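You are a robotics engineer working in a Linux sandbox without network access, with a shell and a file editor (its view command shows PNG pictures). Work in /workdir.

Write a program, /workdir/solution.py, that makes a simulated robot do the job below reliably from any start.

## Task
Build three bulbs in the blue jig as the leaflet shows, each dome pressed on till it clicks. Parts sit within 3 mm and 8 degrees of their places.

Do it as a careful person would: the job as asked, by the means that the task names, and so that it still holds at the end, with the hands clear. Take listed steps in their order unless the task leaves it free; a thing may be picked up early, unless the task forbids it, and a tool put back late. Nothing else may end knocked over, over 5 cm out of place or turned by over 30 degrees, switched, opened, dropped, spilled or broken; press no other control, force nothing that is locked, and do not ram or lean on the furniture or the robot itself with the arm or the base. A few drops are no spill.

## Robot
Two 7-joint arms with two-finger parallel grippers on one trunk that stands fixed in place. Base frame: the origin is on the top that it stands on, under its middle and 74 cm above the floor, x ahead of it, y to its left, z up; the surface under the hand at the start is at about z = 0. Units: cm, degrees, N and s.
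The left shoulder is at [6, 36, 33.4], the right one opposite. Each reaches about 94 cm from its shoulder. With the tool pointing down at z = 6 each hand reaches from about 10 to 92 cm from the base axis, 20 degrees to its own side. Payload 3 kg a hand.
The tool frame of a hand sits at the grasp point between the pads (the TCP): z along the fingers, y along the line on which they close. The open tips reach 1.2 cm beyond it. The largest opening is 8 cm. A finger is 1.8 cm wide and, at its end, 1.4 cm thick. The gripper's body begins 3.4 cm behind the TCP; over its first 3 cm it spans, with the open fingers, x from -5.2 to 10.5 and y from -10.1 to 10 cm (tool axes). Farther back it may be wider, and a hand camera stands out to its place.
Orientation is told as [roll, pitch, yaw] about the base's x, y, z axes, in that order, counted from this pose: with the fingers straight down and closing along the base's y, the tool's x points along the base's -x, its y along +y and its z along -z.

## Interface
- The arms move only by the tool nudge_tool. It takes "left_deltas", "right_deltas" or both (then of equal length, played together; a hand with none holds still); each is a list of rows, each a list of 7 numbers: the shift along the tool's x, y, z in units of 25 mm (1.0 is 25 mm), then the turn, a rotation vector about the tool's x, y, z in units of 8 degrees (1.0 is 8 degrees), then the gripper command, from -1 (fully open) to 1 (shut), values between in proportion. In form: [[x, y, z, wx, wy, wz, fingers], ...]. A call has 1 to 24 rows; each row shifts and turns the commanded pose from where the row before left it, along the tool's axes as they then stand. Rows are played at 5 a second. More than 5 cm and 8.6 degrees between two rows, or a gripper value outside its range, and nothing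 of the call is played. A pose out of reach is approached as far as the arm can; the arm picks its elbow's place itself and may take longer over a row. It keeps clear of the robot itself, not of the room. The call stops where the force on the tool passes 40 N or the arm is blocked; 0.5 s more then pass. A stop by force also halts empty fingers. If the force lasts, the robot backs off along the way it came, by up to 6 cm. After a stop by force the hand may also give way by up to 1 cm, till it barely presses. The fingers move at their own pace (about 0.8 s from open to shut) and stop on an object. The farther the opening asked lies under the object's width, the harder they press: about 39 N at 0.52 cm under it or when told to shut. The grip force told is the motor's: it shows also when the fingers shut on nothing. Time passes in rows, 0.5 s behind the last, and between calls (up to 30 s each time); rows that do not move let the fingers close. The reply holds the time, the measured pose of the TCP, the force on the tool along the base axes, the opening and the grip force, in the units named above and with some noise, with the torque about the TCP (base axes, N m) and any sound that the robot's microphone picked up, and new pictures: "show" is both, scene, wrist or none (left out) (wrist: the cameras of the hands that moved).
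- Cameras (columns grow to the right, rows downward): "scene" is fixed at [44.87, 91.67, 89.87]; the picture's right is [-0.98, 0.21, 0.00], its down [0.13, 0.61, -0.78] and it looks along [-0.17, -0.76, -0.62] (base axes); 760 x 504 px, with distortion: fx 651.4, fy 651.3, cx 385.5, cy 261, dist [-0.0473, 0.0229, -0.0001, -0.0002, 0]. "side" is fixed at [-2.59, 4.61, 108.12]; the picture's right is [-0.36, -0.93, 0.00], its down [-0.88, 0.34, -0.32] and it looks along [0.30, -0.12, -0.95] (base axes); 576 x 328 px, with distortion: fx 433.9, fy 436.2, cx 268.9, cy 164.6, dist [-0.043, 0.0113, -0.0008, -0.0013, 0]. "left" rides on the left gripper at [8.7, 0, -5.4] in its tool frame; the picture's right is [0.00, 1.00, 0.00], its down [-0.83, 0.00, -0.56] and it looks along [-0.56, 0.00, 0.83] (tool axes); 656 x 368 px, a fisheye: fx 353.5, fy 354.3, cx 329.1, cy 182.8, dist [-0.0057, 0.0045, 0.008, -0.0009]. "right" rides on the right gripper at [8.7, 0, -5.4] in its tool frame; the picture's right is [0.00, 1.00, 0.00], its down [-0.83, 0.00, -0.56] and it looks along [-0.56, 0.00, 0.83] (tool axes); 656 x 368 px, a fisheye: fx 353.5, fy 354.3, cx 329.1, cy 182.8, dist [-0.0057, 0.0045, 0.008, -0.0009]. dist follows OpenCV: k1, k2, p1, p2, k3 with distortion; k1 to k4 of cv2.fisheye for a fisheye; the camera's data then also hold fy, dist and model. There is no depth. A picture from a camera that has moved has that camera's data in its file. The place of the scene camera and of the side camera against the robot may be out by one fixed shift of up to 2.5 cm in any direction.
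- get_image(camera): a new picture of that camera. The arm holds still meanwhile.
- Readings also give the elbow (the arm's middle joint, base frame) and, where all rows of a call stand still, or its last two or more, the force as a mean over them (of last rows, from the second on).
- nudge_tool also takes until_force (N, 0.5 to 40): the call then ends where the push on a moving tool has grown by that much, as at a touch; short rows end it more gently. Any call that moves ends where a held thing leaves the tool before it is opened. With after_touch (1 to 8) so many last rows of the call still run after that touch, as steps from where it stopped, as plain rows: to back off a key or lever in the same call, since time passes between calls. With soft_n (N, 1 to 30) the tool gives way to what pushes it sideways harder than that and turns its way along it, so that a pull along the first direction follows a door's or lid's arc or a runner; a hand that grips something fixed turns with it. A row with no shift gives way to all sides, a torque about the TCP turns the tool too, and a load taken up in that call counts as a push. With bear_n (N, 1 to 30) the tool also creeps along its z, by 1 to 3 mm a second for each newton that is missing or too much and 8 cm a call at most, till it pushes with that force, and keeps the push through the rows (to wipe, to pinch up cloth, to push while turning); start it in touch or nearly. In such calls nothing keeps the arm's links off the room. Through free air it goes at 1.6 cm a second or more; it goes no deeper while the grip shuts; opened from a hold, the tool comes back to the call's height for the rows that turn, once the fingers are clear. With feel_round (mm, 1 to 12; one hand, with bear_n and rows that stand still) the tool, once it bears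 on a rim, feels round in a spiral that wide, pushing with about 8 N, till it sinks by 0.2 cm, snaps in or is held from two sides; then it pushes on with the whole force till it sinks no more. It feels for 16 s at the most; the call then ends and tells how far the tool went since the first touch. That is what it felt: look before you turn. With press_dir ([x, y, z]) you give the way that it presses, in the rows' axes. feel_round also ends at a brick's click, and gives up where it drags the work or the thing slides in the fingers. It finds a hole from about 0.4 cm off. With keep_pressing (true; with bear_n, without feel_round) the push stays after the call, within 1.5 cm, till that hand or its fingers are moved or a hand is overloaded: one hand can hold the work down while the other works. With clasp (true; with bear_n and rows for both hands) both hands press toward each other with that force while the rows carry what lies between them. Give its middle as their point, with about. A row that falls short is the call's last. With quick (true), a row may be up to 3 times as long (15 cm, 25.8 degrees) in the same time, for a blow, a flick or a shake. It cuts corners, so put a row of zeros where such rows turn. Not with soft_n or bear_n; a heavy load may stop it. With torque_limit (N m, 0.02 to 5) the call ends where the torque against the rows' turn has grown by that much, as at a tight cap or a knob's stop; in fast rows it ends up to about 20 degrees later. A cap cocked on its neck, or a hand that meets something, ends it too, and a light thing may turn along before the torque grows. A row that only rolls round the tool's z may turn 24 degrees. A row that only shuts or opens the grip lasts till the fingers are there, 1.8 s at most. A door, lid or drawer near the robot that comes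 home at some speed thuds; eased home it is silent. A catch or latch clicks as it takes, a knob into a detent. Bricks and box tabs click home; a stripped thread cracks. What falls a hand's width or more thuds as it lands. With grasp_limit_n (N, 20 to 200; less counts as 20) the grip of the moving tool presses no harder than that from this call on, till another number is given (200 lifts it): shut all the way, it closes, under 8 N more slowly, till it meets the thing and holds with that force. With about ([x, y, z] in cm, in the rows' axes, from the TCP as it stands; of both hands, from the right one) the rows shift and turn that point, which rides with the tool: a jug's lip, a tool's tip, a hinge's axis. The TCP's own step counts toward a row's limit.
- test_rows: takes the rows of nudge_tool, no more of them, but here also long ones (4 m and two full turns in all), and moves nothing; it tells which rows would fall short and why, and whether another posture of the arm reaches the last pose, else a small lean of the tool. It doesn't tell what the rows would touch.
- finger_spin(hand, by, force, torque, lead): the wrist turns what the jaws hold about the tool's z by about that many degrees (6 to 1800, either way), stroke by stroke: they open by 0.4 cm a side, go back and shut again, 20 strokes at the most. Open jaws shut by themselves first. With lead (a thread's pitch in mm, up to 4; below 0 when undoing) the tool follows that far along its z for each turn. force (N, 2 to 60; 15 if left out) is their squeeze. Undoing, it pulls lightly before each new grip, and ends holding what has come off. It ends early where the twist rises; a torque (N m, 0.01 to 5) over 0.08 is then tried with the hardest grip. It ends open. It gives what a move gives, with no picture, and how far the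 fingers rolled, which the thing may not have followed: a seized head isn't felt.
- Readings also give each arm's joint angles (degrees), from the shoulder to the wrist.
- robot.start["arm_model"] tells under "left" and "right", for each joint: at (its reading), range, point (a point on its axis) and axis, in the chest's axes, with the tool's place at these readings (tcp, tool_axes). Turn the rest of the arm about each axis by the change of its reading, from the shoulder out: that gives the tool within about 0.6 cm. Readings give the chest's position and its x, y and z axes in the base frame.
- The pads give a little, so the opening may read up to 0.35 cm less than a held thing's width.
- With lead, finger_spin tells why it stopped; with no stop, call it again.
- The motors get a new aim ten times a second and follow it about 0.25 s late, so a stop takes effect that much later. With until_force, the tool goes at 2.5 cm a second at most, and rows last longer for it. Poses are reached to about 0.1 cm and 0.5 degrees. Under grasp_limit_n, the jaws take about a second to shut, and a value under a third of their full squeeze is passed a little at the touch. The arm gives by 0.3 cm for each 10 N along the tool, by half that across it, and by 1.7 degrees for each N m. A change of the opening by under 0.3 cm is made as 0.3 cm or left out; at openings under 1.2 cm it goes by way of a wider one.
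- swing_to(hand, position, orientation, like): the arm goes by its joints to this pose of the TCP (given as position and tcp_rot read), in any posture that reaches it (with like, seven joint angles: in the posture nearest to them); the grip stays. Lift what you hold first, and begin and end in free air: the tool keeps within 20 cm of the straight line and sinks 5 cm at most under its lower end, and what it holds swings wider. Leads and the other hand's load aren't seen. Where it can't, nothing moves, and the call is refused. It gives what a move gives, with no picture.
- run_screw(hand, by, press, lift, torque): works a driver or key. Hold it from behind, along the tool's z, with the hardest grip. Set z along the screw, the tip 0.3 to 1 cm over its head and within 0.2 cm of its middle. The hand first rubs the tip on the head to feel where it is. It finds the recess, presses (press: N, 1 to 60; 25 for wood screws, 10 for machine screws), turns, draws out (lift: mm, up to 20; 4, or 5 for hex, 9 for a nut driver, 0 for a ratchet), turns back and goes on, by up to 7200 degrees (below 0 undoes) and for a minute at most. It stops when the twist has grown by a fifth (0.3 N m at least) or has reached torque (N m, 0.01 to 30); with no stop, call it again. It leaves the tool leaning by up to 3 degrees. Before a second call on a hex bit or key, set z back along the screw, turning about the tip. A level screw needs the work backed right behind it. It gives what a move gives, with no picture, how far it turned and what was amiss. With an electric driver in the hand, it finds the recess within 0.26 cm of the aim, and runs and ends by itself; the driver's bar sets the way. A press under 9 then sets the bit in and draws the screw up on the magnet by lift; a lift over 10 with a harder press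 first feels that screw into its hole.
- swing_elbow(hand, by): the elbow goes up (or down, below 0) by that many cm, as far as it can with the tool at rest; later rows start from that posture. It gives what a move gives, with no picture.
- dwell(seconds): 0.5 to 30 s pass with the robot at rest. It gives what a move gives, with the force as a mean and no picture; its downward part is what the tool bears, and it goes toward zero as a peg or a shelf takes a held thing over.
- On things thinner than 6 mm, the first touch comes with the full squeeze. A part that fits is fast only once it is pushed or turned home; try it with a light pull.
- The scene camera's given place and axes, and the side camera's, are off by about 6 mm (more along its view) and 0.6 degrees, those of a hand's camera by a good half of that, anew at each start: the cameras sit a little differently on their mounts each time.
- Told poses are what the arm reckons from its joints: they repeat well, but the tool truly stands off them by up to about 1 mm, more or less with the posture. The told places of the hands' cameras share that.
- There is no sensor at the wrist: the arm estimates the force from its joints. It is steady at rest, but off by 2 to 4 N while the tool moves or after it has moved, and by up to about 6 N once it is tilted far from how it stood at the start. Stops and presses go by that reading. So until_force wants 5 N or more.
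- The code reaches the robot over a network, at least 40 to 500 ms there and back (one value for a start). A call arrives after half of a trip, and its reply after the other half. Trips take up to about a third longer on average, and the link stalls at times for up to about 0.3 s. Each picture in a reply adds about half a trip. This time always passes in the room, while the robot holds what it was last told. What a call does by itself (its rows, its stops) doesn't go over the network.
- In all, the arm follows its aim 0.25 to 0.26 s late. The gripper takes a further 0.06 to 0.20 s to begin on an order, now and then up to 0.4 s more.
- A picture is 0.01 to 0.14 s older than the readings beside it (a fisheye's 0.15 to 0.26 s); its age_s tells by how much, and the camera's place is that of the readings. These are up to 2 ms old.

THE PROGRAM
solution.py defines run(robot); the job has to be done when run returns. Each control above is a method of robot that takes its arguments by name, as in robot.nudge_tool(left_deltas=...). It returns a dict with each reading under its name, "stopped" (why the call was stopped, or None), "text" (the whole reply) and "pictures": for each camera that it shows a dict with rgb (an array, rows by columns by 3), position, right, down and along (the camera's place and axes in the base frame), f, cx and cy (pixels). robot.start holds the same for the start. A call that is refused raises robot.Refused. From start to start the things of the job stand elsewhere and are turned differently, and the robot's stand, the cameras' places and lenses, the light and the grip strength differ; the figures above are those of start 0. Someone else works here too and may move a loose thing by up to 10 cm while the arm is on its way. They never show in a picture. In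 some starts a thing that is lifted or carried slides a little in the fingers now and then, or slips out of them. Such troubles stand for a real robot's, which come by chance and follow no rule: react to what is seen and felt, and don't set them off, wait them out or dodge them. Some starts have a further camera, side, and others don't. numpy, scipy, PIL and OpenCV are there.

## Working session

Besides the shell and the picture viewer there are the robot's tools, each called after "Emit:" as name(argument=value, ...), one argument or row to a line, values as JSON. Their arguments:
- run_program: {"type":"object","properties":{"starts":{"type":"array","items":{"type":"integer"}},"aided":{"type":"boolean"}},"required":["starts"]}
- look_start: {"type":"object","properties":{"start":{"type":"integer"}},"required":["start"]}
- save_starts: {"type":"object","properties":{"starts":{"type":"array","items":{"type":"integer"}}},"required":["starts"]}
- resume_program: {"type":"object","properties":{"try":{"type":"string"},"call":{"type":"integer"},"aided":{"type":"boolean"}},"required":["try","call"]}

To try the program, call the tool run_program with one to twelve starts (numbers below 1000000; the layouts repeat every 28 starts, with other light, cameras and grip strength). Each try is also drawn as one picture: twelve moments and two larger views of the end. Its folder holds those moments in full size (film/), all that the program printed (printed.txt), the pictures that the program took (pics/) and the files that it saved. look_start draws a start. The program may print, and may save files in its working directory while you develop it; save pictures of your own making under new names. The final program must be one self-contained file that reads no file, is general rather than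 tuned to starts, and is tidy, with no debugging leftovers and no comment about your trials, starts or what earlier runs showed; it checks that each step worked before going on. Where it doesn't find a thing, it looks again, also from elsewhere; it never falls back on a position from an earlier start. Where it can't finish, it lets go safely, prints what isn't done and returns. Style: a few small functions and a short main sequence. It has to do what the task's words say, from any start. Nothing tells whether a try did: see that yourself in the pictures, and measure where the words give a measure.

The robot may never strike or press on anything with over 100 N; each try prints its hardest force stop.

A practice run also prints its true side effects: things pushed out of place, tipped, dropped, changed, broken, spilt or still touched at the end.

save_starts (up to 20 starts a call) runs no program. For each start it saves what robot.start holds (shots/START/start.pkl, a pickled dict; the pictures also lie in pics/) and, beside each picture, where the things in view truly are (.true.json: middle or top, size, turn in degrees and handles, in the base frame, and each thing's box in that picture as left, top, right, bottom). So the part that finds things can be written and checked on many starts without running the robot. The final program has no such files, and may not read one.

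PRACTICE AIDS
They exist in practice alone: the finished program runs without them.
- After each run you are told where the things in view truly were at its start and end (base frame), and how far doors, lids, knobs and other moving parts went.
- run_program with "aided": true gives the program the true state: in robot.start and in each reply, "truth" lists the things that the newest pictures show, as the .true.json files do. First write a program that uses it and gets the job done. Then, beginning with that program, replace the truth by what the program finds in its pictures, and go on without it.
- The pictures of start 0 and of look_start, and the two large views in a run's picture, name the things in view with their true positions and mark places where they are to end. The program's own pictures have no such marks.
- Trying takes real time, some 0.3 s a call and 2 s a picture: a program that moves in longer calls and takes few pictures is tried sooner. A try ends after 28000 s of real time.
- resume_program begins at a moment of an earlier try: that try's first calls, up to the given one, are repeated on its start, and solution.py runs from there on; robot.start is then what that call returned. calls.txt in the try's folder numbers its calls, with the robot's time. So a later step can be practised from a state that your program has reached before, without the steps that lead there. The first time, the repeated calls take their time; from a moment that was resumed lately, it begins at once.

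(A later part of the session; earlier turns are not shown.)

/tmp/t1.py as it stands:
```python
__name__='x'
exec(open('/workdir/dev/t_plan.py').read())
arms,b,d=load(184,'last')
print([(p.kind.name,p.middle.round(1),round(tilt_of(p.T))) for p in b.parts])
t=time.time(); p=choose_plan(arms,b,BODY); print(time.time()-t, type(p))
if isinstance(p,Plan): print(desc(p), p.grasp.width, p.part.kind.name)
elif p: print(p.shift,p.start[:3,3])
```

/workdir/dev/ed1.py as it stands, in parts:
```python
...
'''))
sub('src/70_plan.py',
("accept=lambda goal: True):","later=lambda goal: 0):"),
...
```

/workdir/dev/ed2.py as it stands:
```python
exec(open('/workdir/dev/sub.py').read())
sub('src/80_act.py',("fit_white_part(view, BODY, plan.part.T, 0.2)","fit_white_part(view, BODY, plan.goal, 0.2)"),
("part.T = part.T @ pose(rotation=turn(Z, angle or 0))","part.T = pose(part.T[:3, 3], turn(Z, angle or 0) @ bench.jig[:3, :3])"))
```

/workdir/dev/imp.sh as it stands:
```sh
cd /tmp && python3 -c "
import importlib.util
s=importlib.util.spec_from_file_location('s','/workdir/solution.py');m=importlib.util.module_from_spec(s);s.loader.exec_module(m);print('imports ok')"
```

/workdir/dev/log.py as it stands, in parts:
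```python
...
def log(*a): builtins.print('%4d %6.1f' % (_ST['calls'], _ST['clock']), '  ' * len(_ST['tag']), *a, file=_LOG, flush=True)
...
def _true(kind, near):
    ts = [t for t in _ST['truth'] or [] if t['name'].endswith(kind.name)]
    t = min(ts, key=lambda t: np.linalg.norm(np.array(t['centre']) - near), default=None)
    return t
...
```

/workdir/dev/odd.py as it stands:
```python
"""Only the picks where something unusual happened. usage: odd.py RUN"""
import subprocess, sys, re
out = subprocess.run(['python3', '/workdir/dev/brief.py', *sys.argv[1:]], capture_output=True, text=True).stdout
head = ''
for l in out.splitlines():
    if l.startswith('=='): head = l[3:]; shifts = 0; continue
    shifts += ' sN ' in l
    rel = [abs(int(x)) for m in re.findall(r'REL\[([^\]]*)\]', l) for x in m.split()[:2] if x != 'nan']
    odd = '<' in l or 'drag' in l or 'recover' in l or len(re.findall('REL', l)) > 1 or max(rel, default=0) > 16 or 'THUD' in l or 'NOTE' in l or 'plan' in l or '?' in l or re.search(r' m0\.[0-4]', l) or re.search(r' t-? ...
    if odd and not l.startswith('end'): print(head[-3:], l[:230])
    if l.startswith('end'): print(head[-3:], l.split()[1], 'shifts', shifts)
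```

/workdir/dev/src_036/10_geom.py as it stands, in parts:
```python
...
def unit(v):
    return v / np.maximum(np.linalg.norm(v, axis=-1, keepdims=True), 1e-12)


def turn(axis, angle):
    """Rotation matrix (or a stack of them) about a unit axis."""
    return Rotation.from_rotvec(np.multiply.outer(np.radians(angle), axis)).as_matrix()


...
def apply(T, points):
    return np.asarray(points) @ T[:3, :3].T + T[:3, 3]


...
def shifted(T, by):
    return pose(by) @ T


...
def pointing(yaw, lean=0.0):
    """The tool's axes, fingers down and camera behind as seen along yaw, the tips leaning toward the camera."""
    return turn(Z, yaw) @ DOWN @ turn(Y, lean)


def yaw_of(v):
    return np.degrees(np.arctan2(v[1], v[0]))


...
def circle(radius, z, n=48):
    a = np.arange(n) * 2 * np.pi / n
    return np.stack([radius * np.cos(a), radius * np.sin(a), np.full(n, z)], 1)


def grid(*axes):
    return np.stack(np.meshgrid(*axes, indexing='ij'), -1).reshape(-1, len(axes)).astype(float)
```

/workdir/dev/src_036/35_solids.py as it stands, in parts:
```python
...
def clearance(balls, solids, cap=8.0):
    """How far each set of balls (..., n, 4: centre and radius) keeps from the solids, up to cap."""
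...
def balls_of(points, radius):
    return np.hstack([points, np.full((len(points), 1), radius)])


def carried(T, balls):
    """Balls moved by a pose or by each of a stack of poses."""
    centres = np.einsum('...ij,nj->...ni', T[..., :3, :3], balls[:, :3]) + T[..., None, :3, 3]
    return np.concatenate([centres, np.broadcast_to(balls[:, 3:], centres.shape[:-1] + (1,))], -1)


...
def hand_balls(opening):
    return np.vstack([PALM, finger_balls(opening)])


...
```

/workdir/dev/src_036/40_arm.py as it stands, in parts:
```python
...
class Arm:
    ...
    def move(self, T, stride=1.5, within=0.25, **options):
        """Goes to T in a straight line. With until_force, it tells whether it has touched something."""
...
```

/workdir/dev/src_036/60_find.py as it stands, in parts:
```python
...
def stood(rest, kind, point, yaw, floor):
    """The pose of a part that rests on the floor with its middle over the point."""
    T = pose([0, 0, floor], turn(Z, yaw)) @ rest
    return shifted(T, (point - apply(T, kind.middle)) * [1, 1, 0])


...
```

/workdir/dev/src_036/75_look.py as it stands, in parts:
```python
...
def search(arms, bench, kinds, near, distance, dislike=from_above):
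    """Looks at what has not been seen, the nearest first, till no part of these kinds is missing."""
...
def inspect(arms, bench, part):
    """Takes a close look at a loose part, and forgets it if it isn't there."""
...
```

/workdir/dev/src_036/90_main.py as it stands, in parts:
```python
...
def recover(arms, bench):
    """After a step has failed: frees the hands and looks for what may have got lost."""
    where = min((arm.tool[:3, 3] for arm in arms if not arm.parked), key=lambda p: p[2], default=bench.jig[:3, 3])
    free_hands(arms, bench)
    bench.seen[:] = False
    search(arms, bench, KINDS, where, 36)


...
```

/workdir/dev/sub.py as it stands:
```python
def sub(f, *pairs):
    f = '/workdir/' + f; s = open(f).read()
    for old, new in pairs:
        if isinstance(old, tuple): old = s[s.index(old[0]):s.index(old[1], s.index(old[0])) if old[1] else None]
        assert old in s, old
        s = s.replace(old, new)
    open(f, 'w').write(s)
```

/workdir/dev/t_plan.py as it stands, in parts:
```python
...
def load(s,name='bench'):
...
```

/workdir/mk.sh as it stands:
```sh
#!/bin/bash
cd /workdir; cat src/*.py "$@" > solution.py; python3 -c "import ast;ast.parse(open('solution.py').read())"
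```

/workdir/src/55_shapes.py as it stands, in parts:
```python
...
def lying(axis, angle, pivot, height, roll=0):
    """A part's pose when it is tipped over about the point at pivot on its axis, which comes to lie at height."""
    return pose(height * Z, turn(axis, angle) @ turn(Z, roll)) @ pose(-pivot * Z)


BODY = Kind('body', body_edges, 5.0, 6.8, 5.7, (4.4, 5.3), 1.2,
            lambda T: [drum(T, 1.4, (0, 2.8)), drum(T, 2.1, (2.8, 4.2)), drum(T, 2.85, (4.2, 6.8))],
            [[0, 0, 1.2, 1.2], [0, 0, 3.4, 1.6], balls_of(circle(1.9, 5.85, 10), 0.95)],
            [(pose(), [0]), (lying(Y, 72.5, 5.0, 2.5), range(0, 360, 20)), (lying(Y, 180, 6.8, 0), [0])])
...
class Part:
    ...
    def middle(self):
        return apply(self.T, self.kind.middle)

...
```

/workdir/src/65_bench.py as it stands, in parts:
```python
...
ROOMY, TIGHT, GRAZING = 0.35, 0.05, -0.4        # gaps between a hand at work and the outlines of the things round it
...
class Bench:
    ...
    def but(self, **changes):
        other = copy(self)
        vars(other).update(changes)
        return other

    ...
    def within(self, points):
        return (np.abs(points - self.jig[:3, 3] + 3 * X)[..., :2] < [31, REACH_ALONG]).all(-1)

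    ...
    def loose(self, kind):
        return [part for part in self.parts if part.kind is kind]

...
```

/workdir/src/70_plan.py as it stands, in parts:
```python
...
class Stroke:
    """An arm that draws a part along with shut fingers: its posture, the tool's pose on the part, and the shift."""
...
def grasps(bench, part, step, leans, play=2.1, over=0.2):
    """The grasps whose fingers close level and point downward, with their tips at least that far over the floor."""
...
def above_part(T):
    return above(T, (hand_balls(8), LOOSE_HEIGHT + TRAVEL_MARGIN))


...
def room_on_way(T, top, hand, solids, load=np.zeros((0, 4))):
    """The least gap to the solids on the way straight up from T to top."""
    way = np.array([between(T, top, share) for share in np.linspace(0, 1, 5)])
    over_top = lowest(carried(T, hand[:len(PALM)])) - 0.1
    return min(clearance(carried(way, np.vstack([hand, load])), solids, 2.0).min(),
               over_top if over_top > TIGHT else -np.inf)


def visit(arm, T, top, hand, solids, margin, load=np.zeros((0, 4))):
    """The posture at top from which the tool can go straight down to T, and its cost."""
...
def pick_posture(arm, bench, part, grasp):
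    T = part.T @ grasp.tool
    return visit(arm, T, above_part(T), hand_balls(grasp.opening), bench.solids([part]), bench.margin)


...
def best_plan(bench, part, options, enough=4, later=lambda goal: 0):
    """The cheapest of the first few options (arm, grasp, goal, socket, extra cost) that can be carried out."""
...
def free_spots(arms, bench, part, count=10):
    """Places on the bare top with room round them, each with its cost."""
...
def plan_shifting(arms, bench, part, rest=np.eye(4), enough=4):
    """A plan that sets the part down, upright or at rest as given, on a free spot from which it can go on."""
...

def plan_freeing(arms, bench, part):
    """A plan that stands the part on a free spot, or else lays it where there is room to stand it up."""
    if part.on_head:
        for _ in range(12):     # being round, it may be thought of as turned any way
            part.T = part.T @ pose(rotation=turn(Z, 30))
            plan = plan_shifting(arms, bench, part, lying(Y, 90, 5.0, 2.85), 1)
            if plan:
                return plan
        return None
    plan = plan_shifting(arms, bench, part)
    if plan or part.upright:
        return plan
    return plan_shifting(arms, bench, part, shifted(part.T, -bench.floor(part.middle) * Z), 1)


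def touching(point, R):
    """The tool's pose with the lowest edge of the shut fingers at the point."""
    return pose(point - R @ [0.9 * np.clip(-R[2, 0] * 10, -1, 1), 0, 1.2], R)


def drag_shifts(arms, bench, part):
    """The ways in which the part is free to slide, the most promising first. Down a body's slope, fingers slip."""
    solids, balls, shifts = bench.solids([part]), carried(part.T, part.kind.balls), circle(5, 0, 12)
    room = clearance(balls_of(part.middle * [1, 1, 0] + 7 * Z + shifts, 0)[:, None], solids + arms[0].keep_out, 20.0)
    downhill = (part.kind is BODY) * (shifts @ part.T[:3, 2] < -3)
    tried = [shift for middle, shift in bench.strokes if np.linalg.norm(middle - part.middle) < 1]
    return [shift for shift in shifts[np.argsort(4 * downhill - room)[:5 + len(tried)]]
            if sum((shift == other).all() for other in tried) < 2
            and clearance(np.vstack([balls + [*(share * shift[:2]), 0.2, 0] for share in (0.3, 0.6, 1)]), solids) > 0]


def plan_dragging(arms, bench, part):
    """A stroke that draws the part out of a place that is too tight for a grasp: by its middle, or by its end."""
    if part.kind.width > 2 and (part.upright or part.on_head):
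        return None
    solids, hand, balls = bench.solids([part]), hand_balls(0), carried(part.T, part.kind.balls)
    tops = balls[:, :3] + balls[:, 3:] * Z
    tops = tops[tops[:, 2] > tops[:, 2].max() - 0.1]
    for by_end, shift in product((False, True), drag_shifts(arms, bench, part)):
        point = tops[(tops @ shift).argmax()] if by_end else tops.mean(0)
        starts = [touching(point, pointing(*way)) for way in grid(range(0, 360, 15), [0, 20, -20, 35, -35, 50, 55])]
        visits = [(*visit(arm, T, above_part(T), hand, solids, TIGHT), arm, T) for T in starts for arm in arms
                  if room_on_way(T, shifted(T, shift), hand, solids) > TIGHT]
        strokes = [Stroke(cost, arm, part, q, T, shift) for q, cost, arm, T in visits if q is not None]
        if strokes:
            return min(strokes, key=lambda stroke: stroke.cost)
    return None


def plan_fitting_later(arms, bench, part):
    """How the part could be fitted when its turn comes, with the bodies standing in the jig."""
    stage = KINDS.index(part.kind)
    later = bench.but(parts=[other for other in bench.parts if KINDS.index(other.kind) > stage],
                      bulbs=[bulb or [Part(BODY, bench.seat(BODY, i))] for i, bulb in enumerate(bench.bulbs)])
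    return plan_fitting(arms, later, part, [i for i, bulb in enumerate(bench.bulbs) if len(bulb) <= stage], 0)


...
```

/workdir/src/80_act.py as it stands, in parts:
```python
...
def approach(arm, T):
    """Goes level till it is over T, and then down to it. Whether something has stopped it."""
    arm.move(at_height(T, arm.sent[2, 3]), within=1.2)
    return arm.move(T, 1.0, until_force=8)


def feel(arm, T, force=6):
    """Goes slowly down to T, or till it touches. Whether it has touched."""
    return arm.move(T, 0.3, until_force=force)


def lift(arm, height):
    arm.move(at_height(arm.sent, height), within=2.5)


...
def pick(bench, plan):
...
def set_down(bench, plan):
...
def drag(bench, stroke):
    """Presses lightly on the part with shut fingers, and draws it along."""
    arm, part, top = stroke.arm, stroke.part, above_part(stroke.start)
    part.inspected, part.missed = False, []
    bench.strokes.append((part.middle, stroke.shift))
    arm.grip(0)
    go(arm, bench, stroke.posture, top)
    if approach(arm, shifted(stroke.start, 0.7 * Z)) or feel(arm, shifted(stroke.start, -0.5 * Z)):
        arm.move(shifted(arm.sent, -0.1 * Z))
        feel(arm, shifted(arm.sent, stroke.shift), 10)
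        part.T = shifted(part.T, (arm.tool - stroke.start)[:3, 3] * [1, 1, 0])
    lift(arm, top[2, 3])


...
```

```bash
cd /workdir && python3 - <<'EOF'
exec(open('/workdir/dev/sub.py').read())
sub('src/70_plan.py',
(('def drag_shifts','def plan_dragging'), '''def drag_shifts(arms, bench, part):
    """The ways in which the part is free to slide toward more room. Down a body's slope, the fingers tend to slip."""
    def free(shift):
        start, *way = clearance(np.array([balls + [*(share * shift[:2]), 0.2, 0] for share in (0, 0.3, 0.6, 1)]), solids)
        return min(way) > min(start - 0.1, 0) and way[-1] > 0

    solids, balls, shifts = bench.solids([part]), carried(part.T, part.kind.balls), circle(5, 0, 12)
    room = clearance(balls_of(part.middle * [1, 1, 0] + 7 * Z + shifts, 0)[:, None], solids + arms[0].keep_out, 20.0)
    tried = [tuple(shift) for middle, shift in bench.strokes if np.linalg.norm(middle - part.middle) < 1]
    roomy = [shift for shift in shifts[np.argsort(-room)] if tried.count(tuple(shift)) < 2][:5]
    return sorted(filter(free, roomy), key=lambda shift: part.kind is BODY and shift @ part.T[:3, 2] < -3)


'''))
EOF
export OMP_NUM_THREADS=1 OPENBLAS_NUM_THREADS=1; python3 /tmp/t1.py | tail -2 & LIST=1 python3 dev/t_mc.py body 2 6 15 16 21 56 76 77; wait; awk 'length>120' src/*.py
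```

```text
[('dome', array([ 42.8, -67.7,   1.2]), 0), ('plate', array([ 23.2, -78.2,   0.1]), 0), ('dome', array([ 20.8, -88.9,   1.2]), 0), ('plate', array([ 41.9, -44.7,   0.1]), 0), ('driver', array([ 53.1, -10.6,   1.5]), 0), ('dome', array([  9.9, -54.1,   1.1]), 0), ('driver', array([46.2, -1. ,  1.5]), 0), ('plate', array([ 36.1, -79.3,   0.1]), 0), ('driver', array([ 44.3, -13.1,   1.5]), 0), ('body', array([ 22.4, -27.3,   2.5]), 73)]
1.4618961811065674 <class 'NoneType'>
2 ok [13. 26.] ax-144 tilt72 jig7 in2 drag[ 3. -4.] drag[-0. -5.] bo>R8 boR2 11s
6 ok [ 11. -19.] ax-5 tilt72 jig-43 in1 boR7 pl>R7 dr>L12 drag[0. 5.] bo>L13 boR7 12s
15 ok [  5. -23.] ax-154 tilt72 jig-38 in2 drag[0. 5.] bo>L23c bo>L12 boR5 12s
16 ok [  7. -24.] ax8 tilt72 jig-43 in1 boR5 pl>R10 drag[0. 5.] drag[3. 4.] bo>L13 boR7 11s
21 ok [23. 12.] ax75 tilt72 jig17 in0 boR2 boR2 do>L8 drag[-5.  0.] pl>L10 bo>R24c bo>R10 boR2 21s
56 ok [56. 10.] ax-164 tilt72 jig-13 in1 boR4 pl>L6 do>R7 drag[0. 5.] bo>L14c bo>L7 boL2 16s
76 ok [19. 28.] ax80 tilt72 jig-23 in1 boL5 drag[ 4. -3.] bo>R20c bo>R12 boR5 19s
77 LOOP [24. 30.] ax67 tilt72 jig17 in0 boR2 boR2 drag[-3. -4.] drag[0. 5.] drag[-0. -5.] drag[0. 5.] drag[-0. -5.] drag[3. 4.] drag[-3. -4.] drag[3. 4.] drag[-4. -2.] drag[3. 4.] drag[-0. -5.] drag[0. 5.] drag[-0. -5.] drag[0. 5.] 64s
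        start, *way = clearance(np.array([balls + [*(share * shift[:2]), 0.2, 0] for share in (0, 0.3, 0.6, 1)]), solids)
```

```bash
cd /workdir && python3 - <<'EOF'
exec(open('/workdir/dev/sub.py').read())
sub('src/70_plan.py',
(('def drag_shifts','def plan_fitting_later'), '''def drag_shifts(arms, bench, part):
    """The ways in which the part is free to slide toward more room, but for those that have been tried twice."""
    def free(shift):
        way = np.array([balls + [*(share * shift[:2]), 0.2, 0] for share in (0, 0.3, 0.6, 1)])
        gaps = clearance(way, solids)
        return gaps.min() > min(gaps[0] - 0.1, 0) and gaps[-1] > 0

    solids, balls, shifts = bench.solids([part]), carried(part.T, part.kind.balls), circle(5, 0, 12)
    room = clearance(balls_of(part.middle * [1, 1, 0] + 7 * Z + shifts, 0)[:, None], solids + arms[0].keep_out, 20.0)
    tried = [tuple(shift) for middle, shift in bench.strokes if np.linalg.norm(middle - part.middle) < 1]
    return list(filter(free, [shift for shift in shifts[np.argsort(-room)] if tried.count(tuple(shift)) < 2][:5]))


def drag_point(part, shift, by_end):
    """Where the fingers press on the part: on its middle or its end, and on a body just behind the top of its rim."""
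    if part.kind is BODY:
        axis = part.T[:3, 2]
        return apply(part.T, BODY.height * Z) + BODY.width / 2 * unit(Z - axis[2] * axis) + shift * (by_end - 0.8) / 10
    balls = carried(part.T, part.kind.balls)
    tops = balls[:, :3] + balls[:, 3:] * Z
    tops = tops[tops[:, 2] > tops[:, 2].max() - 0.1]
    return tops[(tops @ shift).argmax()] if by_end else tops.mean(0)


def plan_dragging(arms, bench, part):
    """A stroke that draws the part out of a place that is too tight for a grasp."""
    if part.kind.width > 2 and (part.upright or part.on_head):
        return None
    solids, hand = bench.solids([part]), hand_balls(0)
    for by_end, shift in product((False, True), drag_shifts(arms, bench, part)):
        point = drag_point(part, shift, by_end)
        starts = [touching(point, pointing(*way)) for way in grid(range(0, 360, 15), [0, 20, -20, 35, -35, 50, 55])]
        visits = [(*visit(arm, T, above_part(T), hand, solids, TIGHT), arm, T) for T in starts for arm in arms
                  if room_on_way(T, shifted(T, shift), hand, solids) > TIGHT]
        strokes = [Stroke(cost, arm, part, q, T, shift) for q, cost, arm, T in visits if q is not None]
        if strokes:
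            return min(strokes, key=lambda stroke: stroke.cost)
    return None


'''))
sub('src/80_act.py',
(("    if approach(arm, shifted(stroke.start, 0.7 * Z)) or", "def aim"), '''    if not approach(arm, shifted(stroke.start, 0.7 * Z)):
        feel(arm, shifted(stroke.start, -0.5 * Z))
    arm.move(shifted(arm.sent, -0.1 * Z))
    feel(arm, shifted(arm.sent, stroke.shift), 10)
    part.T = shifted(part.T, (arm.tool - stroke.start)[:3, 3] * [1, 1, 0])
    lift(arm, top[2, 3])


'''))
EOF
cat dev/x_flip.py dev/x_bodies.py; python3 - <<'EOF'
__name__='x'
exec(open('/workdir/dev/t_plan.py').read())
arms,b,d=load(184,'last')
part=b.loose(BODY)[0]
solids, balls, shifts = b.solids([part]), carried(part.T, part.kind.balls), circle(5, 0, 12)
room = clearance(balls_of(part.middle * [1, 1, 0] + 7 * Z + shifts, 0)[:, None], solids + arms[0].keep_out, 20.0)
for s,r in zip(shifts,room): print(s,r.round(1),clearance(np.array([balls + [*(share * s[:2]), 0.2, 0] for share in (0, 0.3, 0.6, 1)]),solids))
print(drag_shifts(arms,b,part))
EOF
```

```text
# ==== dev: stand a body on its head, forget it, then fit the bodies only
def _to(arms, bench, part, gs, rest):
    holds = [(arm, g) for arm in arms for g in gs if pick_posture(arm, bench, part, g)[0] is not None]
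    goals = [(stood(rest, BODY, spot, a, 0), c) for spot, c in free_spots(arms, bench, part) for a in range(0, 360, 30)]
    plan = best_plan(bench, part, [(arm, g, goal, None, c) for arm, g in holds[:12] for goal, c in goals], 1)
    if plan: pick(bench, plan); carry(bench, plan); set_down(bench, plan)
    return plan
def _flip(arms, bench):
    for part in sorted(bench.loose(BODY), key=lambda p: p.upright - p.middle[0] / 100):
        inspect(arms, bench, part)
        if part.upright:
            if not _to(arms, bench, part, list(grasps(bench, part, 180, [35, -35, 45])), lying(Y, 72.5, 5.0, 2.5)): continue
            inspect(arms, bench, part)
        gs = [Grasp(BODY, inv(part.T) @ above(pose(apply(part.T, 1.4 * Z), pointing(yaw_of(part.T[:3, 2]) + a, l)), (finger_balls(0), 0.2)), 2.6, 2.4)
              for a, l in ((180, 35), (180, 30), (180, 40))]
        rest = lying(Y, 157, 6.8, 1.25)
        if _to(arms, bench, part, gs, rest):
            bench.parts.remove(part); log('NOTE flipped'); return
_fa2 = fit_all
def fit_all(arms, bench, kind):
    if kind is not BODY: return
    try: _flip(arms, bench)
    except Stuck: log('NOTE flipfail'); recover(arms, bench)
    _fa2(arms, bench, kind)
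LIMIT = 1200

# ==== dev: bodies only
_fa2 = fit_all
def fit_all(arms, bench, kind):
    if kind is BODY: _fa2(arms, bench, kind)
[5. 0. 0.] 4.2 [0.41 0.42 0.32 0.1 ]
[4.33 2.5  0.  ] 4.9 [ 0.41 -0.01 -0.2  -0.59]
[2.5  4.33 0.  ] 4.5 [ 0.41 -0.06 -1.05 -1.65]
[0. 5. 0.] 4.6 [ 0.41 -0.11 -1.05 -1.78]
[-2.5   4.33  0.  ] 5.6 [ 0.41 -0.06 -0.4  -0.26]
[-4.33  2.5   0.  ] 6.0 [ 0.41 -0.02  0.04  1.37]
[-5.  0.  0.] 3.9 [0.41 0.4  0.63 2.18]
[-4.33 -2.5   0.  ] 3.2 [0.41 1.03 1.65 3.08]
[-2.5  -4.33  0.  ] 4.2 [0.41 1.45 2.45 3.84]
[-0. -5.  0.] 4.2 [0.41 1.59 1.43 1.35]
[ 2.5  -4.33  0.  ] 2.1 [ 0.41  1.1  -0.01 -0.99]
[ 4.33 -2.5   0.  ] 2.1 [ 0.41  0.85 -0.48 -0.65]
[]
```

```bash
cd /workdir && python3 - <<'EOF'
exec(open('/workdir/dev/sub.py').read())
sub('src/70_plan.py',
(('def drag_shifts','def drag_point'), '''def drag_shifts(arms, bench, part):
    """The ways in which the part is free to slide: first those after which it can be grasped, and the roomiest."""
    def free(shift):
        gaps = clearance(np.array([balls + [*(share * shift[:2]), 0.2, 0] for share in (0, 0.3, 0.6, 1)]), solids)
        return gaps.min() > min(gaps[0], 0) - 0.1 and gaps[-1] > 0 and tried.count(tuple(shift)) < 2

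    def still_tight(shift):
        there = Part(part.kind, shifted(part.T, shift))
        parts = [there if other is part else other for other in bench.parts]
        return plan_freeing(arms, bench.but(parts=parts, margin=TIGHT), there, 0) is None

    solids, balls, shifts = bench.solids([part]), carried(part.T, part.kind.balls), circle(5, 0, 12)
    room = clearance(balls_of(part.middle * [1, 1, 0] + 7 * Z + shifts, 0)[:, None], solids + arms[0].keep_out, 20.0)
    tried = [tuple(shift) for middle, shift in bench.strokes if np.linalg.norm(middle - part.middle) < 1]
    return sorted(filter(free, shifts[np.argsort(-room)]), key=still_tight)[:5]


'''),
('def plan_freeing(arms, bench, part):','def plan_freeing(arms, bench, part, enough=4):'),
('''    plan = plan_shifting(arms, bench, part)
''','''    plan = plan_shifting(arms, bench, part, enough=enough)
'''))
EOF
export OMP_NUM_THREADS=1 OPENBLAS_NUM_THREADS=1; (python3 /tmp/t1.py | tail -2; LIST=1 python3 dev/t_mc.py driver 9 14 21 24 63 73) & LIST=1 python3 dev/t_mc.py body 2 6 15 16 21 56 76 77 18; wait; awk 'length>120' src/*.py
```

```text
7.434399843215942 <class 'x.Stroke'>
[-4.33  2.5   0.  ] [ 23.41 -28.07   7.16]
9 ok [24. 42.] ax-30 tilt90 jig-13 in1 drR5 pl>R3 drag[-3. -4.] dr>R14 drL2 7s
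2 ok [13. 26.] ax-144 tilt72 jig7 in2 drag[ 3. -4.] drag[-0. -5.] bo>R8 boR2 22s
6 ok [ 11. -19.] ax-5 tilt72 jig-43 in1 boR7 pl>R7 dr>L12 drag[0. 5.] bo>L13 boR7 20s
14 ok [30. 50.] ax-163 tilt90 jig2 in0 drR1 drR2 do>L7 drag[ 3. -4.] dr>L22 dr>L12 drL2 35s
21 ok [ 8. 55.] ax-7 tilt90 jig17 in0 drL6 dr>L21 drR5 drag[0. 5.] dr>L21 drL6 18s
15 ok [  5. -23.] ax-154 tilt72 jig-38 in2 drag[0. 5.] bo>L23c bo>L12 boR5 46s
16 ok [  7. -24.] ax8 tilt72 jig-43 in1 boR5 pl>R10 drag[4. 2.] bo>L15 boR6 13s
24 ok [13. 27.] ax-155 tilt90 jig-3 in1 dr>R7 drR2 pl>R5 do>L7 drag[ 3. -4.] drag[ 3. -4.] dr>R24 dr>R16 drR5 40s
21 ok [23. 12.] ax75 tilt72 jig17 in0 boR2 boR2 do>L8 drag[-4. -2.] bo>R23c bo>R10 boR2 35s
56 ok [56. 10.] ax-164 tilt72 jig-13 in1 boR4 pl>L6 do>R7 drag[0. 5.] bo>L14c bo>L7 boL2 26s
63 ok [39. 21.] ax132 tilt90 jig7 in1 drL2 drag[ 4. -3.] dr>L15 dr>L12 drR2 72s
76 ok [19. 28.] ax80 tilt72 jig-23 in1 boL5 drag[ 3. -4.] bo>R19c bo>R12 boR5 81s
73 ok [ 8. 23.] ax79 tilt90 jig-13 in2 do>R4 drag[-0. -5.] dr>R17 dr>L12 drL2 92s
77 ok [24. 30.] ax67 tilt72 jig17 in0 boR2 boR2 drag[-3. -4.] drag[-3. -4.] bo>R26c bo>R11 boR2 30s
18 FAIL [ 13. -28.] ax143 tilt72 jig-58 in2 pl>R4 16s
```

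```bash
cd /workdir && cat > dev/x_drag.py <<'EOF'

# ==== dev: lay a body down, drag it about
def _to(arms, bench, part, gs, rest):
    holds = [(arm, g) for arm in arms for g in gs if pick_posture(arm, bench, part, g)[0] is not None]
    goals = [(stood(rest, BODY, spot, a, 0), c) for spot, c in free_spots(arms, bench, part) for a in range(0, 360, 30)]
    plan = best_plan(bench, part, [(arm, g, goal, None, c) for arm, g in holds[:12] for goal, c in goals], 1)
    if plan: pick(bench, plan); set_down(bench, plan)
    return plan
def _drags(arms, bench):
    for part in sorted(bench.loose(BODY), key=lambda p: p.upright - p.middle[0] / 100):
        inspect(arms, bench, part)
        if not part.upright or _to(arms, bench, part, list(grasps(bench, part, 180, [35, -35, 45])), lying(Y, 72.5, 5.0, 2.5)): break
    rng = np.random.default_rng(int(abs(bench.jig[0, 3]) * 1000))
    for i in range(12):
        try:
            part = next(p for p in bench.loose(BODY) if not p.upright)
            inspect(arms, bench, part)
            ax = yaw_of(part.T[:3, 2]); solids, hand = bench.solids([part]), hand_balls(0); balls = carried(part.T, part.kind.balls)
            for _ in range(200):
                rel = rng.choice([180, 180, 180, 150, -150, 0, 0, 90, -90, 45, -120]); shift = turn(Z, ax + rel) @ (5 * X)
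                if clearance(balls + [*shift[:2], 0.2, 0], solids + arms[0].keep_out) < 2 or not bench.within(part.middle + 2 * shift): continue
                yaw, lean = rng.choice([0, 0, 45, 90, 180, 180, -90]), rng.choice([0, 20, -20, 35, -35])
                T = touching(drag_point(part, shift, False), pointing(ax + rel + yaw, lean))
                vs = [(*visit(arm, T, above_part(T), hand, solids, TIGHT), arm) for arm in arms if room_on_way(T, shifted(T, shift), hand, solids) > TIGHT]
                vs = [v for v in vs if v[0] is not None and v[1] < 6]
                if vs: break
            q, c, arm = min(vs, key=lambda v: v[1]); t0 = _true(BODY, part.middle); m0 = part.middle
            drag(bench, Stroke(c, arm, part, q, T, shift))
            with suppress(Stuck): inspect(arms, bench, part)
            t1 = _true(BODY, m0); d = np.array(t1['centre']) - t0['centre']
            log('NOTE DRAG rel', rel, 'toolz.s %.2f' % (T[:3, 2] @ shift / 5), 'yaw', yaw, 'lean', lean, 'along %.1f across %.1f' % (d @ shift / 5, np.cross(d, shift)[2] / 5), 'tilt', t1.get('tilt'))
        except (Stuck, StopIteration, ValueError) as e:
            log('NOTE dragfail', e); recover(arms, bench)
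_fa2 = fit_all
def fit_all(arms, bench, kind):
    if kind is not BODY: return
    try: _drags(arms, bench)
    except Stuck: log('NOTE fail'); recover(arms, bench)
    _fa2(arms, bench, kind)
LIMIT = 1200
EOF
./mk.sh dev/log.py dev/x_drag.py && bash dev/imp.sh
```

```text
imports ok
```

Emit:
run_program(
  starts=[140,145,149,162],
  aided=true,
)

```text
start 140: the program ran to its end; ended at 762 s after 427 calls; force stops 0; side effects: none; picture: runs/038_start140/film.png
truly, at the start (base frame, cm): bulb body middle [48.7, 8.7, 3.4], turned -147.0 degrees; bulb driver middle [7.5, 7.7, 1.5], turned -10.0 degrees; diode plate middle [20.6, -26.7, 0.7], turned -174.0 degrees; bulb body middle [22.2, 26.7, 4.0], turned 54.0 degrees; bulb driver middle [29.5, 19.6, 2.1], turned 80.0 degrees; diode plate middle [19.7, -49.1, 0.7], turned -68.0 degrees; bulb body middle [19.4, -9.3, 3.4], turned -141.0 degrees; bulb driver middle [25.8, 13.8, 2.1], turned 21.0 degrees; diode plate middle [15.1, -62.6, 0.7], turned 139.0 degrees; opal dome middle [33.4, -32.1, 2.1], turned -107.0 degrees; opal dome middle [42.2, -12.7, 2.1], turned -163.0 degrees; opal dome middle [34.9, -53.4, 2.1], turned -72.0 degrees; leaflet middle [59.6, -18.6, 13.3], turned -92.0 degrees
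truly, at the end (base frame, cm): bulb body middle [29.2, -21.8, 4.6], turned -90.0 degrees; bulb driver middle [7.5, 7.7, 1.5], turned -10.0 degrees; diode plate middle [20.6, -26.7, 0.7], turned -174.0 degrees; bulb body middle [29.2, -13.0, 4.6], turned 89.0 degrees; bulb driver middle [29.5, 19.6, 2.1], turned 80.0 degrees; diode plate middle [19.7, -49.1, 0.7], turned -68.0 degrees; bulb body middle [29.2, -4.2, 4.6], turned -90.0 degrees; bulb driver middle [25.8, 13.8, 2.1], turned 21.0 degrees; diode plate middle [15.1, -62.6, 0.7], turned 139.0 degrees; opal dome middle [33.4, -32.1, 2.1], turned -107.0 degrees; opal dome middle [42.2, -12.7, 2.1], turned -163.0 degrees; opal dome middle [34.9, -53.4, 2.1], turned -72.0 degrees

start 145: the program ran to its end; ended at 341 s after 182 calls; force stops 0; side effects: none; picture: runs/038_start145/film.png
truly, at the start (base frame, cm): bulb body middle [33.1, 26.3, 3.4], turned -43.0 degrees; bulb driver middle [31.0, -3.7, 1.5], turned -27.0 degrees; diode plate middle [46.0, -52.9, 0.7], turned 177.0 degrees; bulb body middle [8.0, -14.3, 3.4], turned 58.0 degrees; bulb driver middle [19.1, 22.4, 2.1], turned 50.0 degrees; diode plate middle [36.4, -51.3, 0.7], turned 94.0 degrees; bulb body middle [2.2, 17.6, 3.4], turned -175.0 degrees; bulb driver middle [35.8, -1.0, 1.5], turned 154.0 degrees; diode plate middle [5.3, -23.0, 0.7], turned 170.0 degrees; opal dome middle [38.6, -25.4, 2.1], turned 163.0 degrees; opal dome middle [36.1, -34.8, 2.1], turned -164.0 degrees; opal dome middle [19.1, -57.9, 2.1], turned 136.0 degrees; leaflet middle [56.3, -16.3, 13.3], turned -91.0 degrees
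truly, at the end (base frame, cm): bulb body middle [24.2, -26.8, 4.6], turned -89.0 degrees; bulb driver middle [41.3, 14.1, 1.5], turned 0.0 degrees; diode plate middle [46.0, -52.9, 0.7], turned 177.0 degrees; bulb body middle [24.2, -9.2, 4.6], turned 89.0 degrees; bulb driver middle [19.1, 22.4, 2.1], turned 50.0 degrees; diode plate middle [36.4, -51.3, 0.7], turned 94.0 degrees; bulb body middle [24.2, -18.0, 4.6], turned -90.0 degrees; bulb driver middle [35.8, -1.0, 1.5], turned 154.0 degrees; diode plate middle [5.3, -23.0, 0.7], turned 170.0 degrees; opal dome middle [38.6, -25.4, 2.1], turned 163.0 degrees; opal dome middle [36.1, -34.8, 2.1], turned -164.0 degrees; opal dome middle [19.1, -57.9, 2.1], turned 136.0 degrees

start 149: the program ran to its end; ended at 858 s after 433 calls; force stops 0; side effects: none; picture: runs/038_start149/film.png
truly, at the start (base frame, cm): bulb body middle [44.8, 7.6, 3.4], turned -104.0 degrees; bulb driver middle [35.0, 30.8, 1.5], turned 151.0 degrees; diode plate middle [41.4, -22.7, 0.7], turned -106.0 degrees; bulb body middle [40.0, -7.8, 3.4], turned -98.0 degrees; bulb driver middle [32.1, 25.5, 2.1], turned -4.0 degrees; diode plate middle [26.3, -35.4, 0.7], turned -1.0 degrees; bulb body middle [15.3, 4.9, 3.4], turned 31.0 degrees; bulb driver middle [25.8, 35.0, 1.5], turned 11.0 degrees; diode plate middle [36.0, -63.6, 0.7], turned -83.0 degrees; opal dome middle [14.2, -9.3, 2.1], turned -154.0 degrees; opal dome middle [9.6, -20.4, 2.1], turned 157.0 degrees; opal dome middle [41.6, -40.6, 2.1], turned 143.0 degrees; leaflet middle [60.9, -7.6, 13.3], turned -90.0 degrees
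truly, at the end (base frame, cm): bulb body middle [29.2, -21.8, 4.6], turned 90.0 degrees; bulb driver middle [35.0, 30.8, 1.5], turned 151.0 degrees; diode plate middle [41.4, -22.7, 0.7], turned -106.0 degrees; bulb body middle [29.2, -13.0, 4.6], turned -91.0 degrees; bulb driver middle [32.1, 25.5, 2.1], turned -4.0 degrees; diode plate middle [26.3, -35.4, 0.7], turned -1.0 degrees; bulb body middle [29.2, -4.2, 4.6], turned 90.0 degrees; bulb driver middle [25.8, 35.0, 1.5], turned 11.0 degrees; diode plate middle [36.0, -63.6, 0.7], turned -83.0 degrees; opal dome middle [14.2, -9.3, 2.1], turned -154.0 degrees; opal dome middle [9.6, -20.4, 2.1], turned 157.0 degrees; opal dome middle [41.6, -40.6, 2.1], turned 143.0 degrees

start 162: the program ran to its end; ended at 670 s after 416 calls; force stops 0; side effects: none; picture: runs/038_start162/film.png
truly, at the start (base frame, cm): bulb body middle [43.7, 21.2, 3.4], turned -109.0 degrees; bulb driver middle [26.0, 20.7, 2.1], turned 126.0 degrees; diode plate middle [40.1, -18.5, 0.7], turned -35.0 degrees; bulb body middle [23.2, -15.1, 3.4], turned 78.0 degrees; bulb driver middle [22.7, 1.0, 1.5], turned 155.0 degrees; diode plate middle [28.7, -31.9, 0.7], turned -180.0 degrees; bulb body middle [23.6, 13.6, 4.0], turned -172.0 degrees; bulb driver middle [29.5, 13.2, 2.1], turned -40.0 degrees; diode plate middle [19.0, -63.1, 0.7], turned 133.0 degrees; opal dome middle [43.5, -35.8, 2.1], turned -88.0 degrees; opal dome middle [3.9, -51.1, 2.1], turned 3.0 degrees; opal dome middle [35.9, -49.4, 2.1], turned -145.0 degrees; leaflet middle [61.0, -13.5, 13.3], turned -87.0 degrees
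truly, at the end (base frame, cm): bulb body middle [29.2, -21.8, 4.6], turned 88.0 degrees; bulb driver middle [26.0, 20.7, 2.1], turned 126.0 degrees; diode plate middle [40.1, -18.5, 0.7], turned -35.0 degrees; bulb body middle [29.2, -12.9, 4.6], turned 90.0 degrees; bulb driver middle [42.2, -0.9, 1.5], turned 150.0 degrees; diode plate middle [28.7, -31.9, 0.7], turned -180.0 degrees; bulb body middle [29.2, -4.2, 4.6], turned 91.0 degrees; bulb driver middle [29.5, 13.2, 2.1], turned -40.0 degrees; diode plate middle [19.0, -63.1, 0.7], turned 133.0 degrees; opal dome middle [43.5, -35.8, 2.1], turned -88.0 degrees; opal dome middle [3.9, -51.1, 2.1], turned 3.0 degrees; opal dome middle [35.9, -49.4, 2.1], turned -145.0 degrees
```

```bash
cd /workdir; grep -h "NOTE" runs/038*/log.txt | cut -c13-150 | sort -k4,4n; python3 dev/odd.py 038 | cut -c1-200 | grep -v "drag"
```

```text
 NOTE DRAG rel -150 toolz.s -0.24 yaw 45 lean 20 along 2.4 across 1.1 tilt 73
 NOTE DRAG rel -150 toolz.s 0.00 yaw -90 lean 0 along 3.3 across 2.1 tilt 72
 NOTE DRAG rel -120 toolz.s -0.24 yaw 45 lean 20 along 1.6 across 0.7 tilt 72
 NOTE DRAG rel -120 toolz.s -0.34 yaw 0 lean 20 along 0.1 across 1.3 tilt 72
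 NOTE DRAG rel -120 toolz.s -0.57 yaw 0 lean 35 along -1.2 across 2.9 tilt 72
 NOTE DRAG rel -120 toolz.s -0.57 yaw 0 lean 35 along 1.9 across 0.8 tilt 74
 NOTE DRAG rel -120 toolz.s 0.00 yaw -90 lean 0 along -1.0 across 2.9 tilt 72
 NOTE DRAG rel -120 toolz.s 0.00 yaw 180 lean 0 along 1.8 across 1.0 tilt 73
 NOTE DRAG rel -120 toolz.s 0.41 yaw 45 lean -35 along 0.9 across 0.6 tilt 73
 NOTE DRAG rel -90 toolz.s -0.00 yaw 90 lean 35 along 1.4 across 0.2 tilt 74
 NOTE DRAG rel -90 toolz.s -0.57 yaw 0 lean 35 along 1.3 across -0.1 tilt 73
 NOTE DRAG rel -90 toolz.s -0.57 yaw 180 lean -35 along 1.3 across -0.1 tilt 73
 NOTE DRAG rel -90 toolz.s 0.00 yaw 45 lean 0 along 1.8 across -0.1 tilt 72
 NOTE DRAG rel 0 toolz.s -0.34 yaw 0 lean 20 along 0.6 across 0.3 tilt 72
 NOTE DRAG rel 0 toolz.s -0.41 yaw 45 lean 35 along 1.3 across 0.6 tilt 72
 NOTE DRAG rel 0 toolz.s -0.57 yaw 180 lean -35 along 1.1 across -0.4 tilt 72
 NOTE DRAG rel 0 toolz.s 0.00 yaw 180 lean 0 along 0.4 across -1.9 tilt 72
 NOTE DRAG rel 0 toolz.s 0.00 yaw 180 lean 0 along 2.0 across 0.2 tilt 72
 NOTE DRAG rel 0 toolz.s 0.24 yaw 45 lean -20 along 1.7 across 0.7 tilt 72
 NOTE DRAG rel 0 toolz.s 0.34 yaw 0 lean -20 along 1.8 across -2.1 tilt 72
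 NOTE dragfail 
 NOTE dragfail 
 NOTE dragfail 
 NOTE dragfail 
 NOTE dragfail 
 NOTE dragfail 
 NOTE dragfail 
 NOTE dragfail 
 NOTE dragfail 
 NOTE dragfail 
 NOTE dragfail 
 NOTE dragfail 
 NOTE dragfail the right hand didn't get to its place
 NOTE DRAG rel 45 toolz.s -0.34 yaw 180 lean -20 along 1.8 across 0.1 tilt 72
 NOTE DRAG rel 45 toolz.s 0.00 yaw -90 lean 35 along 4.3 across -0.7 tilt 72
 NOTE DRAG rel 45 toolz.s 0.00 yaw 180 lean 0 along 1.3 across 0.8 tilt 72
 NOTE DRAG rel 45 toolz.s 0.24 yaw 45 lean -20 along -0.9 across 1.6 tilt 72
 NOTE DRAG rel 45 toolz.s 0.24 yaw 45 lean -20 along 0.8 across 0.8 tilt 72
 NOTE DRAG rel 90 toolz.s -0.00 yaw -90 lean 20 along -1.0 across -0.3 tilt 72
 NOTE DRAG rel 90 toolz.s -0.00 yaw 90 lean -20 along 3.1 across -0.0 tilt 72
 NOTE DRAG rel 90 toolz.s -0.00 yaw 90 lean 35 along 0.1 across -0.4 tilt 72
 NOTE DRAG rel 90 toolz.s -0.57 yaw 180 lean -35 along 1.3 across 0.0 tilt 73
 NOTE DRAG rel 90 toolz.s -0.57 yaw 180 lean -35 along 5.1 across -1.8 tilt 72
 NOTE DRAG rel 90 toolz.s 0.00 yaw 180 lean 0 along 2.0 across -0.2 tilt 73
 NOTE DRAG rel 90 toolz.s 0.00 yaw 90 lean 0 along 1.7 across 0.3 tilt 72
 NOTE DRAG rel 90 toolz.s 0.34 yaw 180 lean 20 along 1.4 across 0.2 tilt 72
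 NOTE DRAG rel 150 toolz.s 0.00 yaw 180 lean 0 along 4.0 across -1.6 tilt 72
 NOTE DRAG rel 180 toolz.s -0.00 yaw 90 lean -35 along 4.8 across -0.2 tilt 72
140 761.4s shifts 2
145 340.6s shifts 1
149 347 r body (15,5) s0 c1.8 m0.81 REL[-23 -2 28] !2.80 m0.84 REL[-12 1 26] !2.80 m0.83 REL[-22 3 31] !1.19 t0
149 857.9s shifts 2
162 318 l body (23,-15) s1 c1.0 m0.80 REL[0 2 -5] !1.19 t2 t7
162 669.6s shifts 3
```

```bash
cd /workdir && python3 - <<'EOF'
exec(open('/workdir/dev/sub.py').read())
sub('src/70_plan.py',
(('def drag_point','def plan_dragging'), '''def drag_points(part, shift):
    """Where the fingertips may start: on the part's middle or its end; behind a body, or else on top of its rim."""
    balls, way = carried(part.T, part.kind.balls), unit(shift)
    if part.kind is BODY:
        axis, high = part.T[:3, 2], balls[balls[:, 2] + balls[:, 3] > 3.2]
        behind = (high[:, 3] - (high[:, :3] - part.middle) @ way).max() + 1.7
        rim = apply(part.T, BODY.height * Z) + BODY.width / 2 * unit(Z - axis[2] * axis)
        return part.middle - behind * way + 0.8 * Z, rim - 0.4 * way
    tops = balls[:, :3] + balls[:, 3:] * Z
    tops = tops[tops[:, 2] > tops[:, 2].max() - 0.1]
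    return tops.mean(0), tops[(tops @ shift).argmax()]


'''),
('''    for by_end, shift in product((False, True), drag_shifts(arms, bench, part)):
        point = drag_point(part, shift, by_end)
''','''    for choice, shift in product((0, 1), drag_shifts(arms, bench, part)):
        point = drag_points(part, shift)[choice]
'''))
EOF
sed -i 's/drag_point(part, shift, False)/drag_points(part, shift)[0]/; s/rel = rng.choice(\[180, 180, 180, 150, -150, 0, 0, 90, -90, 45, -120\])/rel = rng.choice([180, 180, 150, -150, 0, 0, 90, -90, 45, -45, -120])/' dev/x_drag.py
./mk.sh dev/log.py dev/x_drag.py && bash dev/imp.sh; export OMP_NUM_THREADS=1 OPENBLAS_NUM_THREADS=1;  python3 /tmp/t1.py | tail -2; sed -n '/340,360p/p' /dev/null; grep -n "dragfail the" -B6 runs/038*/log.txt | cut -c1-200; python3 dev/brief.py 038 149 | cut -c1-200 | tail -5
```

```text
imports ok
6.388306140899658 <class 'x.Stroke'>
[-4.33  2.5   0.  ] [ 25.75 -29.3    4.76]
runs/038_start162/log.txt-62- 153  253.2  NOTE DRAG rel -90 toolz.s -0.57 yaw 180 lean -35 along 1.3 across -0.1 tilt 73
runs/038_start162/log.txt-63- 153  253.2  inspect   <body [39.94 18.61  0.93] yaw-16 tilt72.1 m0.80 d28>
runs/038_start162/log.txt-64- 156  257.1    pic 29 r T[48.7  16.81 14.16][ 1.9 34.2 -5.8]
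runs/038_start162/log.txt-65- 156  257.1  drag  <stroke right <body [39.9  18.58  0.88] yaw-16 tilt72.4 m0.75 d23> T[44.92 16.84  7.15][-8.9 34.2 28.3] [4.36 2.44 0.  ]>
runs/038_start162/log.txt-66- 161  263.7    ! row 5   F by as muc  [44.92 16.88  7.12] w 0.0 
runs/038_start162/log.txt-67- 163  267.3    STUCK the right hand didn't get to its place
runs/038_start162/log.txt:68: 163  267.3  NOTE dragfail the right hand didn't get to its place
324 l body (40,-8) s1 c0.7 m0.90 REL[2 -3 -2] !1.16 t0 t31
347 r body (15,5) s0 c1.8 m0.81 REL[-23 -2 28] !2.80 m0.84 REL[-12 1 26] !2.80 m0.83 REL[-22 3 31] !1.19 t0
385 l body (50,14) sN c8.5 m0.85 !-0.04 t-30
409 l body (42,-1) s2 c0.8 m0.86 REL[-3 0 2] !1.19 t1
end 857.9s real 635 cpu 60
```

```bash
cd /workdir && cat > dev/relstat.py <<'EOF'
import glob,re,sys,numpy as np
np.set_printoptions(precision=3,suppress=True)
def vec(s): return np.array(s.split(),float)
for kind in sys.argv[1].split(','):
  for grp in sys.argv[2:]:
    H=[];S=[];R=[];stop=[]
    for d in sorted(sum((glob.glob(f'/workdir/runs/{g}_start*') for g in grp.split(',')),[])):
        L=open(d+'/log.txt').read().split('\n')
        for a,b,c in zip(L,L[1:],L[2:]):
            if f'HELD {kind}' in a and 'SEAT' in b:
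                h=vec(re.search(r'\] err \[([^\]]*)\]',a).group(1)); s=vec(re.search(r'err \[([^\]]*)\]',b).group(1)); r=vec(re.search(r'REL \[([^\]]*)\]',b).group(1))
                if np.abs(r).max()<1: H.append(h);S.append(s);R.append(r); m=re.search(r'foot (\S+)',c); stop.append(bool(m) and float(m.group(1))>{'body':2,'driver':4.6,'plate':7.5,'dome':7.7}[kind])
    print(kind,grp,len(H),'held',np.mean(H,0),np.std(H,0),'seat',np.mean(S,0),np.std(S,0),'rel',np.mean(R,0),np.std(R,0),'stops',sum(stop))
EOF
python3 dev/relstat.py body 032,033,034,035,036 037,038; python3 dev/relstat.py driver,plate,dome 032,035,036
```

```text
body 032,033,034,035,036 179 held [-0.05   0.006  0.065] [0.086 0.08  0.045] seat [-0.025 -0.008  0.023] [0.092 0.078 0.069] rel [ 0.025 -0.013 -0.042] [0.048 0.035 0.072] stops 4
body 037,038 39 held [-0.034  0.001  0.047] [0.085 0.084 0.044] seat [-0.045 -0.015  0.057] [0.112 0.085 0.125] rel [-0.011 -0.016  0.009] [0.078 0.031 0.114] stops 4
driver 032,035,036 109 held [ 0.059  0.003 -0.005] [0.102 0.083 0.067] seat [ 0.052  0.001 -0.   ] [0.088 0.082 0.001] rel [-0.007 -0.001  0.005] [0.082 0.041 0.067] stops 3
plate 032,035,036 102 held [-0.037  0.003  0.122] [0.082 0.079 0.055] seat [-0.015  0.008  0.08 ] [0.07  0.075 0.027] rel [ 0.022  0.005 -0.043] [0.048 0.04  0.049] stops 0
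dome 032,035,036 102 held [ 0.     0.012 -0.039] [0.083 0.083 0.042] seat [-0.025  0.005  0.097] [0.077 0.078 0.027] rel [-0.025 -0.007  0.136] [0.041 0.042 0.033] stops 1
```

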